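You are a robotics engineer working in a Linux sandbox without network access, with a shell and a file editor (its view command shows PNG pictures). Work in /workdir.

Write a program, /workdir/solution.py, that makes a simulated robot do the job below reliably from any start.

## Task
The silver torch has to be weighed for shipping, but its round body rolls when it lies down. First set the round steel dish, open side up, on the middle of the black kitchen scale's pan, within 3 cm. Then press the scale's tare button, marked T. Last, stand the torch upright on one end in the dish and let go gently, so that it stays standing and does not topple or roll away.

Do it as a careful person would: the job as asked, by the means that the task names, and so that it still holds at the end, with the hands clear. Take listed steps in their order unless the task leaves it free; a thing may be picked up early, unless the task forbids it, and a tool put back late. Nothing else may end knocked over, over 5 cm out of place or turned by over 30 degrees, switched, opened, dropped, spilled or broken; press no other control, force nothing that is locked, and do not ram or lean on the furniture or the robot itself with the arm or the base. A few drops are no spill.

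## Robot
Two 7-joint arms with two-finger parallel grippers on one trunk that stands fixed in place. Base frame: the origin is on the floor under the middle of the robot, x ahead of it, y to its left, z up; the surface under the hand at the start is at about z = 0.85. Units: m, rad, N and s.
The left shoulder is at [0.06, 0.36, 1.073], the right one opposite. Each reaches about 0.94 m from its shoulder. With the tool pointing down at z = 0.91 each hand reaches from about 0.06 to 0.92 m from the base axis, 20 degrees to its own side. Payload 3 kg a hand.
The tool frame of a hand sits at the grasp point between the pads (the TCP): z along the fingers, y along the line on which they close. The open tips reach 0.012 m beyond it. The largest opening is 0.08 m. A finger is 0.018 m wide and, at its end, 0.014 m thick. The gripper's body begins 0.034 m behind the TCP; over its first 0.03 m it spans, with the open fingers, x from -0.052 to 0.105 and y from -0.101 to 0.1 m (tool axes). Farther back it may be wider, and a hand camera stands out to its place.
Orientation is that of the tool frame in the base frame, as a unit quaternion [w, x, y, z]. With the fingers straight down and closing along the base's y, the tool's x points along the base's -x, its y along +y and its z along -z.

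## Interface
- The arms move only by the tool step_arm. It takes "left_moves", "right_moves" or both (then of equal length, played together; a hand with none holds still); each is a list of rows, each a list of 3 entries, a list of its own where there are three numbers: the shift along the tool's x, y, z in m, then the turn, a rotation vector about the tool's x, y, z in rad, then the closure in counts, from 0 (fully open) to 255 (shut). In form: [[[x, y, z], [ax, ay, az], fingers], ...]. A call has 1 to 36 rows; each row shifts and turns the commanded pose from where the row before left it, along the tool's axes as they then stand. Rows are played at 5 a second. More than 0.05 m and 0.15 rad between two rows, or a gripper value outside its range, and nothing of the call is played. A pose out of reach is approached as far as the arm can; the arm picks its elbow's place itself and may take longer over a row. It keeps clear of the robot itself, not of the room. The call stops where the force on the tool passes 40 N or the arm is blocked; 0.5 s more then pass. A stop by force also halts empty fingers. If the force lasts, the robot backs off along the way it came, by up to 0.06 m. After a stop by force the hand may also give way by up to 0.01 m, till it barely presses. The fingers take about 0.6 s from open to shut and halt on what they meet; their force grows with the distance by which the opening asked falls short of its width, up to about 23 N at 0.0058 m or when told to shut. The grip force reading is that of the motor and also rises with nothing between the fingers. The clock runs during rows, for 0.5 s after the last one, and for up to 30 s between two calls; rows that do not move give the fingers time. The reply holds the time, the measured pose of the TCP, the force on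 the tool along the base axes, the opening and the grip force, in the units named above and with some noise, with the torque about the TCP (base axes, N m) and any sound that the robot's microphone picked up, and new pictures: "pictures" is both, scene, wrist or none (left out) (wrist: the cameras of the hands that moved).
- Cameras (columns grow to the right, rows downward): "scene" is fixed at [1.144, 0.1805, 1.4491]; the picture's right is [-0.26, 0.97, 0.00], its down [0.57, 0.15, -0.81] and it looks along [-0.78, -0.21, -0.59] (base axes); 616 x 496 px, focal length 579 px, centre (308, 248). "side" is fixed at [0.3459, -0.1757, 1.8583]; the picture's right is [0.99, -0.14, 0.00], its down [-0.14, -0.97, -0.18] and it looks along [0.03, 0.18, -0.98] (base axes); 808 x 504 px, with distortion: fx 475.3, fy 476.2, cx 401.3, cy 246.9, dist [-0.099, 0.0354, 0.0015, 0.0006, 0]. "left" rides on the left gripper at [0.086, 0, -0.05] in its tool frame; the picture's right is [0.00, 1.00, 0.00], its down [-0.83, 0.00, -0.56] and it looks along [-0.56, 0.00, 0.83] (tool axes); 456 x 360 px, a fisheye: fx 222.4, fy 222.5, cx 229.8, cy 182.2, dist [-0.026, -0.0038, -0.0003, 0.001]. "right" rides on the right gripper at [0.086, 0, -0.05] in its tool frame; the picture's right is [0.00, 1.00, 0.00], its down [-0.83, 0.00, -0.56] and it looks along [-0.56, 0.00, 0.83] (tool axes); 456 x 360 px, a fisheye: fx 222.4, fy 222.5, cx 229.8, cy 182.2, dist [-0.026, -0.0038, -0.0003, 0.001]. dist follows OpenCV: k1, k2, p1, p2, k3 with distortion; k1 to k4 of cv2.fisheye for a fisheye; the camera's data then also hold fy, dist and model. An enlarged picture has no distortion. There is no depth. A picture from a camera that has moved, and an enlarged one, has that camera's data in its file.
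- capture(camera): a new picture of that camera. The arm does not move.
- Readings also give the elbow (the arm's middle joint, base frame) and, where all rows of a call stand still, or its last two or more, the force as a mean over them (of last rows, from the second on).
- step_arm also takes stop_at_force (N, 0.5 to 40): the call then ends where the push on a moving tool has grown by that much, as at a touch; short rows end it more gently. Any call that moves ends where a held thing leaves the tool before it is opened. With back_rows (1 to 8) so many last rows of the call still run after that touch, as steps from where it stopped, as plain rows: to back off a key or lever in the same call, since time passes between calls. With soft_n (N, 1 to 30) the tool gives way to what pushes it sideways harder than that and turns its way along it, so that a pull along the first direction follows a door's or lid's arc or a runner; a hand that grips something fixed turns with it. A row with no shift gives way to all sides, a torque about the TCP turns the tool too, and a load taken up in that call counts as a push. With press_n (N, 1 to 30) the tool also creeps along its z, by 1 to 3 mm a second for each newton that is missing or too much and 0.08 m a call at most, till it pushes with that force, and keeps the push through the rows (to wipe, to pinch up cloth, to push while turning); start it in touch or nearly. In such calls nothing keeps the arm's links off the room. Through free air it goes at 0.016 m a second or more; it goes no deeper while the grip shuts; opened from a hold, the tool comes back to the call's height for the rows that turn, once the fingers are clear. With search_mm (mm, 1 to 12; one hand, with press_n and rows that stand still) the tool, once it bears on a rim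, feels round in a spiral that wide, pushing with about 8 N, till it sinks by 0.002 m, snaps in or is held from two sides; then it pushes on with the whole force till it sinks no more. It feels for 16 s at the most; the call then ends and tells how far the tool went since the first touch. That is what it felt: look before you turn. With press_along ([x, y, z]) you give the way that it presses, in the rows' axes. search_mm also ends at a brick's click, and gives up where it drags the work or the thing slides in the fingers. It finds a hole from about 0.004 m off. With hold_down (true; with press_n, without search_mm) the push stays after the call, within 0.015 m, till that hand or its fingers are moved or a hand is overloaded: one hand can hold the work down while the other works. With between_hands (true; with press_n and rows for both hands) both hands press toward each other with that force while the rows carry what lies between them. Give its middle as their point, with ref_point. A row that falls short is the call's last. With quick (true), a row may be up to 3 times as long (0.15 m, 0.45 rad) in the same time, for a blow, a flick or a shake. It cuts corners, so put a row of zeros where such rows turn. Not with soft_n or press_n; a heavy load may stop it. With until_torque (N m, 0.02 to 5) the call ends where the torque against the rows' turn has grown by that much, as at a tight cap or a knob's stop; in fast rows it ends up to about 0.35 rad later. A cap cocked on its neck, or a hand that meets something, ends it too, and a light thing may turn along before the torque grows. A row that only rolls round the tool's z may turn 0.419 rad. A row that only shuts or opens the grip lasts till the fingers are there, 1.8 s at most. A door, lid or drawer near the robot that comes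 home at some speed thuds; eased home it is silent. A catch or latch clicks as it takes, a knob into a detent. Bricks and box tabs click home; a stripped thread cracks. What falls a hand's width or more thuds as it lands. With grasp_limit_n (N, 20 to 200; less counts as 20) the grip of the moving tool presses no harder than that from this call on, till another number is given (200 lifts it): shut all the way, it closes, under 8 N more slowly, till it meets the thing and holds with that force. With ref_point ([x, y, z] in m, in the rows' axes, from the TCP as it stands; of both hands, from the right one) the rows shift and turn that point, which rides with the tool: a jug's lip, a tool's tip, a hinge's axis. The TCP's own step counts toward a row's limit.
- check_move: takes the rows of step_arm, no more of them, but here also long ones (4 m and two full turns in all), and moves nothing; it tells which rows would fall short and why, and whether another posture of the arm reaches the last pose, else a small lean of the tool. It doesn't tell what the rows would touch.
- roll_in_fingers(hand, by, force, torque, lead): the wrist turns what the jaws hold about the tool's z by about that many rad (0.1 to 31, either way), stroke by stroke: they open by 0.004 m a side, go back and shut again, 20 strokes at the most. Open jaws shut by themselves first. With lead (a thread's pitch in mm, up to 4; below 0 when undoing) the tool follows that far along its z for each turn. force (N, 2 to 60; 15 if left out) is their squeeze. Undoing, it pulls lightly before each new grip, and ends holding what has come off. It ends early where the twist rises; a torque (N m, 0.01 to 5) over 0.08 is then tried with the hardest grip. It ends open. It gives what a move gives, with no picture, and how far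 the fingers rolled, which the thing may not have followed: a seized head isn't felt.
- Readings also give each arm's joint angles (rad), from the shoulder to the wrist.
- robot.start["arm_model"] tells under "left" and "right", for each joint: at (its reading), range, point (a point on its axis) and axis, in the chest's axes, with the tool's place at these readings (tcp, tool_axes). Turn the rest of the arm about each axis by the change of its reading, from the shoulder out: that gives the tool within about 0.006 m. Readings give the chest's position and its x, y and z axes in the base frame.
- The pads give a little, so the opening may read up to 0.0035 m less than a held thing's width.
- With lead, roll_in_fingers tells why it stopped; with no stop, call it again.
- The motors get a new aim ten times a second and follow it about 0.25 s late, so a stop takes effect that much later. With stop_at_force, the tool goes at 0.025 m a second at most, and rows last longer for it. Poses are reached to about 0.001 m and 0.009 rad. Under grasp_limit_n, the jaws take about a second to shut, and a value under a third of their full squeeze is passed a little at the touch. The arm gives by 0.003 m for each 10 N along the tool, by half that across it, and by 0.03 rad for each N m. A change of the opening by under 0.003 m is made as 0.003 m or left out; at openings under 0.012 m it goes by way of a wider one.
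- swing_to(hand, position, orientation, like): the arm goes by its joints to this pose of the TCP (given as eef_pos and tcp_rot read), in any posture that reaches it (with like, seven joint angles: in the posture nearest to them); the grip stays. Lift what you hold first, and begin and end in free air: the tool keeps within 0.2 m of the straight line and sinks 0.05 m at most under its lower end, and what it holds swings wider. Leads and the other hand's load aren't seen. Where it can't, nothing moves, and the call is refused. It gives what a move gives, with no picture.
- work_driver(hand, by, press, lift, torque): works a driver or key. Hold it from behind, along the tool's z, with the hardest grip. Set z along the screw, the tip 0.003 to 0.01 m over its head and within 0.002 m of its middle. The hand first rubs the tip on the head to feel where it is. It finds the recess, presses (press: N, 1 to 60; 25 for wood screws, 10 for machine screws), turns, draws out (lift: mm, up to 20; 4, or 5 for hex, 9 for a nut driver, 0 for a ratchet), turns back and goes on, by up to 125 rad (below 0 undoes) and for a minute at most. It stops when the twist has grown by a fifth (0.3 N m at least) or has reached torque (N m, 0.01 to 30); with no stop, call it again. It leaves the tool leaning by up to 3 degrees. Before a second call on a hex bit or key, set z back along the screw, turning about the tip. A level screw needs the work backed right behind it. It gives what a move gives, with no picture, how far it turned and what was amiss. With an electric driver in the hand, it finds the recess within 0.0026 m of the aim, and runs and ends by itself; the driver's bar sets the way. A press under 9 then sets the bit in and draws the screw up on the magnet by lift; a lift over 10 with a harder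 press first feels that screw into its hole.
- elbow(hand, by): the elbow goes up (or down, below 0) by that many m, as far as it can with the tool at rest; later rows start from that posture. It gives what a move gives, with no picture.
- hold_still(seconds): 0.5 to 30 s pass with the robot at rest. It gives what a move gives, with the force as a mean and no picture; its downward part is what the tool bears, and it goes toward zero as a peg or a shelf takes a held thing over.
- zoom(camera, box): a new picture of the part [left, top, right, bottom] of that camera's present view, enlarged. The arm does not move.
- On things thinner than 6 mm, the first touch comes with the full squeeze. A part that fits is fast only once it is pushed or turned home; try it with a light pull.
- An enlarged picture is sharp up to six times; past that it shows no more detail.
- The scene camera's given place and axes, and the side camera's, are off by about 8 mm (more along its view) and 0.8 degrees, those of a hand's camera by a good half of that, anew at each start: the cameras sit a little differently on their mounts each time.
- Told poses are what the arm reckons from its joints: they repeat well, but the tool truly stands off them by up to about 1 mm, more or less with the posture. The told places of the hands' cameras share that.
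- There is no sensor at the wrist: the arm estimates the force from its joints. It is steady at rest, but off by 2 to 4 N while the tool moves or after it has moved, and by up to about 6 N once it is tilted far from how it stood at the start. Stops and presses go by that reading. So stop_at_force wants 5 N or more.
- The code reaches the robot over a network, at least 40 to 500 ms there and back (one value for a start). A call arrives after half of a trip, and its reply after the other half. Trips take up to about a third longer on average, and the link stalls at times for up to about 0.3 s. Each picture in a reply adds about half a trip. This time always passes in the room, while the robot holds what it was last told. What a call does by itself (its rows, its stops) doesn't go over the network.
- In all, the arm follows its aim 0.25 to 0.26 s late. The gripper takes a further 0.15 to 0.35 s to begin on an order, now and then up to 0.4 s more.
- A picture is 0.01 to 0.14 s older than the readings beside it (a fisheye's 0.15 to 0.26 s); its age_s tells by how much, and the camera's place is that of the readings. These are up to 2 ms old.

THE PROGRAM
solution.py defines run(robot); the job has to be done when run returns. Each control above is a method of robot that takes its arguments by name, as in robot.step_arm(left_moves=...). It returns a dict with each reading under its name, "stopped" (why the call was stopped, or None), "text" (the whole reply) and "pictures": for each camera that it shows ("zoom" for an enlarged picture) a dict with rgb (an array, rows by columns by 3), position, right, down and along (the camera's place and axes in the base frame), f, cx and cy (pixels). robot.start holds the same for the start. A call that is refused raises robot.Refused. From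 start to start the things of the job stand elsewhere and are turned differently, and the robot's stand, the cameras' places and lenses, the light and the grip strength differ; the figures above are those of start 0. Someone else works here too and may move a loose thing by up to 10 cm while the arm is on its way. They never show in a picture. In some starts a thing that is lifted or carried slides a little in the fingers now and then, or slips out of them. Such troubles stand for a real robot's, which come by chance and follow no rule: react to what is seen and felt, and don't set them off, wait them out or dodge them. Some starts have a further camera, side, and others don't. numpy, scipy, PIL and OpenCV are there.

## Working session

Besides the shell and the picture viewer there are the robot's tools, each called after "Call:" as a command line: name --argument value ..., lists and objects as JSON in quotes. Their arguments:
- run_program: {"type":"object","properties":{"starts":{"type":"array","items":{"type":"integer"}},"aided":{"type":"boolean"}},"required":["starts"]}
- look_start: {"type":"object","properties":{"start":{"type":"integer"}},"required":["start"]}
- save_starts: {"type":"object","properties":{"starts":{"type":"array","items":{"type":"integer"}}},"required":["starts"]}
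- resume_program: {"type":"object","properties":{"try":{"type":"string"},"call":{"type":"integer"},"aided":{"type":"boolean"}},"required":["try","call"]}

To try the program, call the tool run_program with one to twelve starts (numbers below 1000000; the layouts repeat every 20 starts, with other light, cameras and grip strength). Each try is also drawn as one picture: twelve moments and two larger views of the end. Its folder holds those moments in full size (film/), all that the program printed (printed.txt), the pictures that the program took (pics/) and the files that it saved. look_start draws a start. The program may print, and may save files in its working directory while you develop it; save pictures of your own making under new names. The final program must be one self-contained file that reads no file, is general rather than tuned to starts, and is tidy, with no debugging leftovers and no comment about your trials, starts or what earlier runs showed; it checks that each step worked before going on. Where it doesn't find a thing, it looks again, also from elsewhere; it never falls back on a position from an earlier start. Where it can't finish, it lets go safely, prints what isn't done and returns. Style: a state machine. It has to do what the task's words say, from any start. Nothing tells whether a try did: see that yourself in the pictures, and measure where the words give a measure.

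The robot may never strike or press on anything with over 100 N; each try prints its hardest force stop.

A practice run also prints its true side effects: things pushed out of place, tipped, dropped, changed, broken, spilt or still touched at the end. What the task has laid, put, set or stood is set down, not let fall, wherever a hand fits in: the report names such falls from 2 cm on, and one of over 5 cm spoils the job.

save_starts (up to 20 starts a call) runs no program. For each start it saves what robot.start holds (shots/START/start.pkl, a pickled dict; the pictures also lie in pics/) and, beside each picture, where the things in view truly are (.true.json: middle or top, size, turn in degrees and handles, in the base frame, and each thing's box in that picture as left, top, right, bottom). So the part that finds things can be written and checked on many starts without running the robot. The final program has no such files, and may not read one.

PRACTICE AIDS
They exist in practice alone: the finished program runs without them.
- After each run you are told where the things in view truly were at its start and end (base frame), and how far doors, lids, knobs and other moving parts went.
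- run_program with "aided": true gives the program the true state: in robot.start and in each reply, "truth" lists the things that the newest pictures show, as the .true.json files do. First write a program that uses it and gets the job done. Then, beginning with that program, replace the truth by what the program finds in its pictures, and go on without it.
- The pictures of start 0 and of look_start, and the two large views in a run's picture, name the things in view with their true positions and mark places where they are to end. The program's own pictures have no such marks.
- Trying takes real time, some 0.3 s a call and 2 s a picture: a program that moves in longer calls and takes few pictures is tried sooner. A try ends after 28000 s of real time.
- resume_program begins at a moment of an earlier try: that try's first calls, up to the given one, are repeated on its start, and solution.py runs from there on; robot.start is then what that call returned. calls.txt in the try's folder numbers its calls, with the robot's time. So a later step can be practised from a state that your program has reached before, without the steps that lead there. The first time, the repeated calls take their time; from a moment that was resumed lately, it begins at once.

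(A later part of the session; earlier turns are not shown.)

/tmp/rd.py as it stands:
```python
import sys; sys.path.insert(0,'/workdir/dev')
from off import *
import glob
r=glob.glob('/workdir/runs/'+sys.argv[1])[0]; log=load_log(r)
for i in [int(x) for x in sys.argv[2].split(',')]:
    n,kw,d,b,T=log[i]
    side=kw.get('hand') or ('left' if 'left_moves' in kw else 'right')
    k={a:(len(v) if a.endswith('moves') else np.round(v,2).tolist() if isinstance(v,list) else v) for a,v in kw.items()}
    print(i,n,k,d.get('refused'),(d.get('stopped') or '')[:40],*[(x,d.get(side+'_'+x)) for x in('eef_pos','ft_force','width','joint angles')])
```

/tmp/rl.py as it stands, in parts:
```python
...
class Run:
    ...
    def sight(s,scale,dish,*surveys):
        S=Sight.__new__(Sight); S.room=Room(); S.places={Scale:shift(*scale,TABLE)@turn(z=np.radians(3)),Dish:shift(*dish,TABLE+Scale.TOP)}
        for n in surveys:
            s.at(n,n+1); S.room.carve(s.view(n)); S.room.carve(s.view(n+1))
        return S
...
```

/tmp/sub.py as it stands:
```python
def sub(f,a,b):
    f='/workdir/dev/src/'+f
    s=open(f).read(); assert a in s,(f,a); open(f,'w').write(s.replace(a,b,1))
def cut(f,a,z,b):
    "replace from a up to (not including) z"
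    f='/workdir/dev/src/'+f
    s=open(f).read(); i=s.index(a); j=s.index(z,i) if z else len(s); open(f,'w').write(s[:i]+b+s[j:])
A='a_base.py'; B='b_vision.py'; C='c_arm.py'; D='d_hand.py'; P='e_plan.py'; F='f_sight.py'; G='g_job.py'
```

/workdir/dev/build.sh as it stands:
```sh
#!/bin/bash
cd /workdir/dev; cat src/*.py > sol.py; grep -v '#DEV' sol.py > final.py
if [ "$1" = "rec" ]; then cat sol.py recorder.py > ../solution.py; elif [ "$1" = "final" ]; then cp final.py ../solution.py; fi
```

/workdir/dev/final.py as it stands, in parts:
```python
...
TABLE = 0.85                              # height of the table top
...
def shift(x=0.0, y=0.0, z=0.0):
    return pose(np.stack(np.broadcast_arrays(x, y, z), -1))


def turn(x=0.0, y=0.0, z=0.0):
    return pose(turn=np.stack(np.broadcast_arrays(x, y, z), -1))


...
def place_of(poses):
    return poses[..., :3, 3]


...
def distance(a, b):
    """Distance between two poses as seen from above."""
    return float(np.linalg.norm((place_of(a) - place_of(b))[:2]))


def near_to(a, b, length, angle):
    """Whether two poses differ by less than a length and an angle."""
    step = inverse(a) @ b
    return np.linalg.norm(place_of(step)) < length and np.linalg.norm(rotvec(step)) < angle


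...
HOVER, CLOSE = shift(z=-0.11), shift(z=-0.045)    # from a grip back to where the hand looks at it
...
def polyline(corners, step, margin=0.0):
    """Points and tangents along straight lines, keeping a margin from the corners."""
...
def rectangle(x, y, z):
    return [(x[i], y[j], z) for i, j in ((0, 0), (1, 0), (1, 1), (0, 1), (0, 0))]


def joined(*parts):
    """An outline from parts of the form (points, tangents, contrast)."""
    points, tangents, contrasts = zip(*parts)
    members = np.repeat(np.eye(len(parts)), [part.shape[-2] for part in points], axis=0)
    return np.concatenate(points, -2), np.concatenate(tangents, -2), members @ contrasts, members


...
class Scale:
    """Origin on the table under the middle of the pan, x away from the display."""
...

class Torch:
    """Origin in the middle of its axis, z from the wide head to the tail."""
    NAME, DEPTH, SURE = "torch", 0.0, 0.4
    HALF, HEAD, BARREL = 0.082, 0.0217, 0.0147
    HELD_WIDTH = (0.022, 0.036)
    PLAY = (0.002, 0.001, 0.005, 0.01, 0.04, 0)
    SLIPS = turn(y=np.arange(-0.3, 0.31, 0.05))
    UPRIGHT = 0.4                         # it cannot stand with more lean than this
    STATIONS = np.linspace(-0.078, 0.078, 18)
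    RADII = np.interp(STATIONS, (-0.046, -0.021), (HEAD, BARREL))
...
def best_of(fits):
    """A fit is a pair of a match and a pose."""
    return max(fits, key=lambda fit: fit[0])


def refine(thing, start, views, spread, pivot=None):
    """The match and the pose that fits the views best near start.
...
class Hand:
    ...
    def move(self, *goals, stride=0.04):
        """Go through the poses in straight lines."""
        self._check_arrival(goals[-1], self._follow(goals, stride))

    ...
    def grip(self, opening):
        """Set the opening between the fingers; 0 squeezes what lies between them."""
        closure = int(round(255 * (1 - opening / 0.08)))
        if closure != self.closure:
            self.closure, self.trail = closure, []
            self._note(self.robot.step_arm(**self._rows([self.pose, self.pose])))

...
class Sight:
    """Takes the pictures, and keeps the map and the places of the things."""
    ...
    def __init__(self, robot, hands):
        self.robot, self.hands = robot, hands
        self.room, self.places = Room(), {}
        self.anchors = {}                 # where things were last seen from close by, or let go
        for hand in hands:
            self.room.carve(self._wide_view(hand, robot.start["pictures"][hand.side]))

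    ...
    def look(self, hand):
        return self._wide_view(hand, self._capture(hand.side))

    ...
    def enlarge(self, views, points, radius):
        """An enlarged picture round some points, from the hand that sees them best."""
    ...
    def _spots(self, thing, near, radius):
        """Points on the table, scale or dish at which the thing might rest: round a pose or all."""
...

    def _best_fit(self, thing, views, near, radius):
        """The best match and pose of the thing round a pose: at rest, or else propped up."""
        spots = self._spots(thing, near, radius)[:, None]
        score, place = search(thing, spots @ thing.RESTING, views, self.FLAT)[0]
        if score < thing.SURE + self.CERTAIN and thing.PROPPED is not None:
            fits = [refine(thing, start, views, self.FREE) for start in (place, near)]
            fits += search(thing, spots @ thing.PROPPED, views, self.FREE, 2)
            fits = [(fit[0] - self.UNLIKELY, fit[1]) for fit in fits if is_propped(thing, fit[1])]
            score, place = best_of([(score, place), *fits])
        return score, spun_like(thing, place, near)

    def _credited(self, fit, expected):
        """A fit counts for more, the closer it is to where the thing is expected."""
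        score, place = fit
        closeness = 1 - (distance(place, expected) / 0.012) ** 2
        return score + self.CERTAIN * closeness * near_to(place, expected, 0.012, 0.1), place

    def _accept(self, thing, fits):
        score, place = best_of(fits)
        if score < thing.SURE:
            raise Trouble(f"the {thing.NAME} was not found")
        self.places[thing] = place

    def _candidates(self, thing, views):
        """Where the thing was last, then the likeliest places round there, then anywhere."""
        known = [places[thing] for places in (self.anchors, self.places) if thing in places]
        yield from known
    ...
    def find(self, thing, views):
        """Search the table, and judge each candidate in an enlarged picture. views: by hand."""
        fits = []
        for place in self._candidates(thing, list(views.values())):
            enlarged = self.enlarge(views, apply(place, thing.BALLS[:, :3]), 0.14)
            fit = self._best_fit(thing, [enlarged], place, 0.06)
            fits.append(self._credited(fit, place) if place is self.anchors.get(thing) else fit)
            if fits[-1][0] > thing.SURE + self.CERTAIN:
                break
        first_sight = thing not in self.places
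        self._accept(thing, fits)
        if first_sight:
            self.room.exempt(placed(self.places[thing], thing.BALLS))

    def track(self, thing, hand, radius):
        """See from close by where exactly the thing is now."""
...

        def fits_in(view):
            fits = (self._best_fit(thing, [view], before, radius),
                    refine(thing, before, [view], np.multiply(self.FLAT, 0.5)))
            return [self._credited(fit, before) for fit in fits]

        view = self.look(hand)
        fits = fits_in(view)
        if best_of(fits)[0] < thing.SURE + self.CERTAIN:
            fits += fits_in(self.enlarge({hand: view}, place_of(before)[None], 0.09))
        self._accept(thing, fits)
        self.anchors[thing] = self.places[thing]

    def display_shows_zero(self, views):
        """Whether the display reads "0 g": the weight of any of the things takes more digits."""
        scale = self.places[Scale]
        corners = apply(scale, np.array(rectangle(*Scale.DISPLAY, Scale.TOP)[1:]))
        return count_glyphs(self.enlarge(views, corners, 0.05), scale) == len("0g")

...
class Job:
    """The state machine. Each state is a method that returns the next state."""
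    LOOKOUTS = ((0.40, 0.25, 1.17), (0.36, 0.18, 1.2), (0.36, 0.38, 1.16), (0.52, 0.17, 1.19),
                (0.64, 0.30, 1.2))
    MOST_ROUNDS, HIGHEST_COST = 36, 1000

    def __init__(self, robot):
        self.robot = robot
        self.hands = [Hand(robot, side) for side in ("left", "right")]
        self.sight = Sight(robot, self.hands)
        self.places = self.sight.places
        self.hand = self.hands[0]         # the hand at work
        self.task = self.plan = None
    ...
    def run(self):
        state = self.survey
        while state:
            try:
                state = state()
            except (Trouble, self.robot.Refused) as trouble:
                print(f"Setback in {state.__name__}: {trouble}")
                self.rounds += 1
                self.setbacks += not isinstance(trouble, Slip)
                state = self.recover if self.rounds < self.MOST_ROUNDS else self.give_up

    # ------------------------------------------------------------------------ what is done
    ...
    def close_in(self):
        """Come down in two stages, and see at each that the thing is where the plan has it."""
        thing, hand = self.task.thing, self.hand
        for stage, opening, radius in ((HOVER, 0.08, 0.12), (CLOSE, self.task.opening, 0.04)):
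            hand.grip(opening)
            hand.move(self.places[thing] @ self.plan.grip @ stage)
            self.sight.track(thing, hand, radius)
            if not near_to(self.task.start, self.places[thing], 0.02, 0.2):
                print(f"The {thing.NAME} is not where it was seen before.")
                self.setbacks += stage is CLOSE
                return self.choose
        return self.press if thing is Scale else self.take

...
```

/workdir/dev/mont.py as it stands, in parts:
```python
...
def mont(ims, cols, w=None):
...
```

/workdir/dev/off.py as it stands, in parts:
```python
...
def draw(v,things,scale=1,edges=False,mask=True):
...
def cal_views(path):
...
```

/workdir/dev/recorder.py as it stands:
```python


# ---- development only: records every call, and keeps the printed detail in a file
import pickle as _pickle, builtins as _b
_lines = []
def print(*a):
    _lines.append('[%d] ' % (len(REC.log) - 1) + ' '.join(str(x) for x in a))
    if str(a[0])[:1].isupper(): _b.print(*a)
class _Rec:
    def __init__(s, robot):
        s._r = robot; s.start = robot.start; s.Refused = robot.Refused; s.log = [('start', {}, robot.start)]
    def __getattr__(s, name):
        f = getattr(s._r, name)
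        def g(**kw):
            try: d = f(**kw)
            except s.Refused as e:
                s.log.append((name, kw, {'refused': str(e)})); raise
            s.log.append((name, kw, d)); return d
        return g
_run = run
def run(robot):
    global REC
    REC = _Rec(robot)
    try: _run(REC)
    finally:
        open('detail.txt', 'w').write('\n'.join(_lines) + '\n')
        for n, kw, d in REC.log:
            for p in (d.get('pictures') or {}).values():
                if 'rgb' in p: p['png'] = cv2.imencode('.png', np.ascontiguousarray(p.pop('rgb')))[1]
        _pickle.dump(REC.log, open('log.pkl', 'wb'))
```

```bash
cd /workdir; grep -v "^.* loose" runs/023_start1392/detail.txt | sed 's/np.float64//g; s/array//g' | cut -c1-140 | sed -n 5,28p; python /tmp/rd.py 023_start1392 16,17,18,19 | cut -c1-200
```

```text
[9] -- choose
[9] -- approach
[9] plan [(158.3), (50.7)] [ 1.2 -0.3 -0.6  2.2  0.1  1.1  0.3] [-0.    -0.066  0.031] [(0.49, 0.22, 0.97, 8), (0.68, 0.18, 0.97, 4), (0.68,
[12] -- close_in
[14] fit dish 0.73 [0.453 0.033 0.85 ] 0.0
[14] track [0.73, 0.71] [([0.453, 0.033, 0.85 ]), ([0.453, 0.033, 0.85 ])]
[17] fit dish 0.58 [0.454 0.03  0.85 ] 0.0
[17] track [0.58, 0.61] [([0.454, 0.03 , 0.85 ]), ([0.454, 0.03 , 0.85 ])]
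[17] -- take
[18] Setback in take: stopped in row 11 (right hand): the force on the tool changed by as much as was asked; the commanded pose now lies on 
[18] -- recover
[18] -- survey
[27] fit scale 0.9 [0.677 0.18  0.85 ] 0.0
[28] fit dish 0.12 [ 0.424 -0.027  0.85 ] 0.0
[29] fit dish 0.12 [ 0.423 -0.028  0.85 ] 0.0
[30] fit dish 0.85 [ 0.431 -0.059  0.85 ] 0.0
[31] fit torch 0.67 [ 0.395 -0.238  0.869] 1.61
[31] -- choose
[31] -- approach
[31] plan [(40.8), (41.2)] [ 0.3 -0.2  0.3  2.2  0.4  1.1  0.2] [0.012 0.065 0.031] [(0.43, 0.18, 0.96, -14), (0.68, 0.18, 0.96, -26), (0.68
[34] -- close_in
[36] fit dish 0.66 [ 0.43  -0.061  0.85 ] 0.0
[36] track [0.66, 0.66] [([ 0.43 , -0.061,  0.85 ]), ([ 0.43 , -0.061,  0.85 ])]
[39] fit dish 0.64 [ 0.429 -0.058  0.85 ] 0.0
16 step_arm {'right_moves': 2} None  ('eef_pos', [0.4691, -0.0454, 0.9233]) ('ft_force', [-1.0, -0.3, 0.2]) ('width', 0.04) ('joint angles', [1.178, 0.122, -0.56, 2.391, 0.637, 0.606, -0.087])
17 capture {'camera': 'right'} None  ('eef_pos', None) ('ft_force', None) ('width', None) ('joint angles', None)
18 step_arm {'right_moves': 11, 'stop_at_force': 8} None stopped in row 11 (right hand): the forc ('eef_pos', [0.4627, -0.0376, 0.8888]) ('ft_force', [0.7, -1.0, -0.3]) ('width', 0.0399) ('joint angle
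19 step_arm {'right_moves': 4} None  ('eef_pos', [0.4664, -0.071, 0.9933]) ('ft_force', [-0.6, 0.6, -1.2]) ('width', 0.04) ('joint angles', [1.192, -0.112, -0.63, 2.436, 0.342, 0.688, 0.175])
```

```bash
cd /tmp; cat > e3.py <<'E'
from sub import *
sub(A,'''class Torch:
''','''class CoveredScale(Scale):
    """The scale with something lying on its display: only its sides and its ends count."""
    POINTS, TANGENTS = polyline(rectangle(*Scale.BODY, Scale.TOP), 0.014, 0.02)
    SIDES = abs(TANGENTS[:, 0]) > 0.5
    EDGES = joined((POINTS[SIDES], TANGENTS[SIDES], 1), (POINTS[~SIDES], TANGENTS[~SIDES], 1))


class Torch:
''')
sub(F,"# where things were last seen from close by, or let go","# where things were last seen for certain, or let go")
cut(F,'    def _credited(','    def _accept','''    def _recheck(self, shape, view, expected):
        """The fit where the thing is expected; the closer it is, the more it counts."""
        score, place = refine(shape, expected, [view], np.multiply(self.FLAT, 0.5))
        print("recheck", shape.NAME, round(score, 2), np.round(place_of(place) - place_of(expected), 3)) #DEV
        return score + self.CERTAIN * max(1 - (distance(place, expected) / 0.012) ** 2, 0), place

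    def _certain(self, thing, fits):
        return best_of(fits)[0] > thing.SURE + self.CERTAIN

''')
sub(F,'''        self.places[thing] = place

''','''        self.places[thing] = place
        if self._certain(thing, fits):
            self.anchors[thing] = place

''')
cut(F,'            fit = self._best_fit(thing, [enlarged]','                break','''            fits.append(self._best_fit(thing, [enlarged], place, 0.06))
            if place is self.anchors.get(thing) and not self._certain(thing, fits):
                fits.append(self._recheck(CoveredScale if thing is Scale else thing, enlarged, place))
            if self._certain(thing, fits):
''')
cut(F,'        def fits_in(view):','    def display_shows_zero','''        def fits_in(view):
            return [self._best_fit(thing, [view], before, radius), self._recheck(thing, view, before)]

        view = self.look(hand)
        fits = fits_in(view)
        if not self._certain(thing, fits):
            fits += fits_in(self.enlarge({hand: view}, place_of(before)[None], 0.09))
        self._accept(thing, fits)

''')
cut(G,'        """Come down in two stages','        return self.press if','''        """Come down in two stages, and see that the thing rests where the plan has it."""
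        thing, hand = self.task.thing, self.hand
        stages = [(HOVER, 0.08, 0.12)] + 3 * [(CLOSE, self.task.opening, 0.04)]
        for stage, opening, radius in stages:
            before = self.places[thing]
            hand.grip(opening)
            hand.move(before @ self.plan.grip @ stage)
            self.sight.track(thing, hand, radius)
            if not near_to(self.task.start, self.places[thing], 0.02, 0.2):
                print(f"The {thing.NAME} is not where it was seen before.")
                self.setbacks += stage is CLOSE
                return self.choose
            if stage is CLOSE and distance(before, self.places[thing]) < 0.007:
                break
''')
sub(G,"MOST_ROUNDS, HIGHEST_COST = 36, 1000","MOST_ROUNDS, MOST_SETBACKS, HIGHEST_COST = 40, 20, 1000")
sub(G,'''                self.rounds += 1
                self.setbacks += not isinstance(trouble, Slip)
                state = self.recover if self.rounds < self.MOST_ROUNDS else self.give_up
''','''                self.setbacks += not isinstance(trouble, Slip)
                state = self.recover if self.setbacks < self.MOST_SETBACKS else self.give_up
''')
E
python e3.py; cd /workdir; dev/build.sh; awk 'length>100 {print FILENAME": "FNR": "$0}' dev/final.py; cd /tmp; cat > t8.py <<'E'
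import sys; sys.path.insert(0,'/workdir/dev')
from off import *
S=Sight.__new__(Sight); ims=[]
A=shift(0.628,0.081,TABLE)@turn(z=np.radians(3))
for i,k,v,T in cal_views('/workdir/runs/023_start2517'):
    if i in (7,31,45,59,107,156):
        print(i,end=' '); s,P=S._recheck(CoveredScale,v,A); ims.append(cv2.resize(draw(v,[(CoveredScale,P)]),(330,330)))
        import io,contextlib
        with contextlib.redirect_stdout(io.StringIO()):
            o=[round(S._recheck(CoveredScale,v,A@shift(*d))[0],2) for d in ((0.02,0),(-0.02,0),(0.05,0),(-0.05,0),(0,0.02),(0,-0.03),(0.09,0))]
        print('   moved',o)
cv2.imwrite('/tmp/x.png',mont(ims,3))
E
python t8.py
```

```text
dev/final.py: 1088:                 fits.append(self._recheck(CoveredScale if thing is Scale else thing, enlarged, place))
dev/final.py: 1101:             return [self._best_fit(thing, [view], before, radius), self._recheck(thing, view, before)]
31 recheck scale 0.7 [-0.001  0.003  0.   ]
   moved [0.49, 0.51, 0.41, 0.28, 0.37, 0.21, 0.25]
45 recheck scale 0.7 [-0.     0.003  0.   ]
   moved [0.46, 0.49, 0.43, 0.31, 0.45, 0.15, 0.16]
59 recheck scale 0.46 [-0.001  0.003  0.   ]
   moved [0.4, 0.58, 0.46, 0.33, 0.34, 0.47, 0.39]
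107 recheck scale 0.61 [-0.007  0.002  0.   ]
   moved [0.47, 0.48, 0.24, 0.33, 0.4, 0.28, 0.19]
156 recheck scale 0.57 [-0.007  0.002  0.   ]
   moved [0.46, 0.47, 0.31, 0.25, 0.33, 0.26, 0.21]
```

View /tmp/x.png

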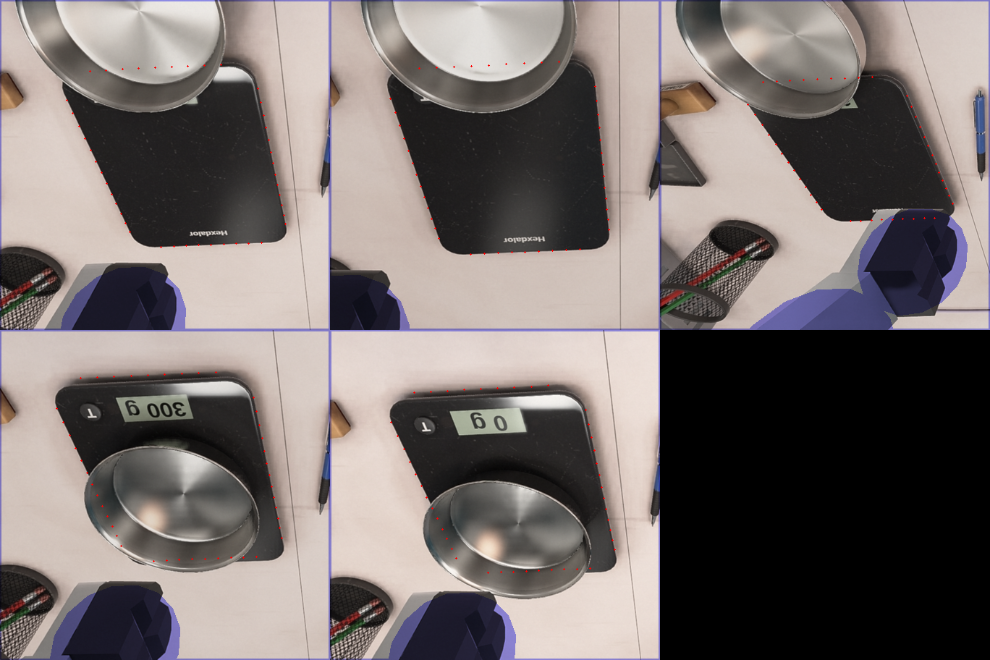

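```bash
cd /tmp; cat > e4.py <<'E'
from sub import *
sub(F,'''                fits.append(self._recheck(CoveredScale if thing is Scale else thing, enlarged, place))
''','''                shape = CoveredScale if thing is Scale else thing
                fits.append(self._recheck(shape, enlarged, place))
''')
sub(F,'''            return [self._best_fit(thing, [view], before, radius), self._recheck(thing, view, before)]
''','''            return [self._best_fit(thing, view, before, radius), self._recheck(thing, view, before)]
''')
sub(F,'''    def _best_fit(self, thing, views, near, radius):''','''    def _best_fit(self, thing, view, near, radius):''')
sub(F,'''        spots = self._spots(thing, near, radius)[:, None]
''','''        views, spots = [view], self._spots(thing, near, radius)[:, None]
''')
sub(F,"self._best_fit(thing, [enlarged], place, 0.06)","self._best_fit(thing, enlarged, place, 0.06)")
E
python e4.py; cd /workdir; dev/build.sh rec; awk 'length>100 {print FILENAME": "FNR": "$0}' dev/final.py
```

```text
(no output)
```

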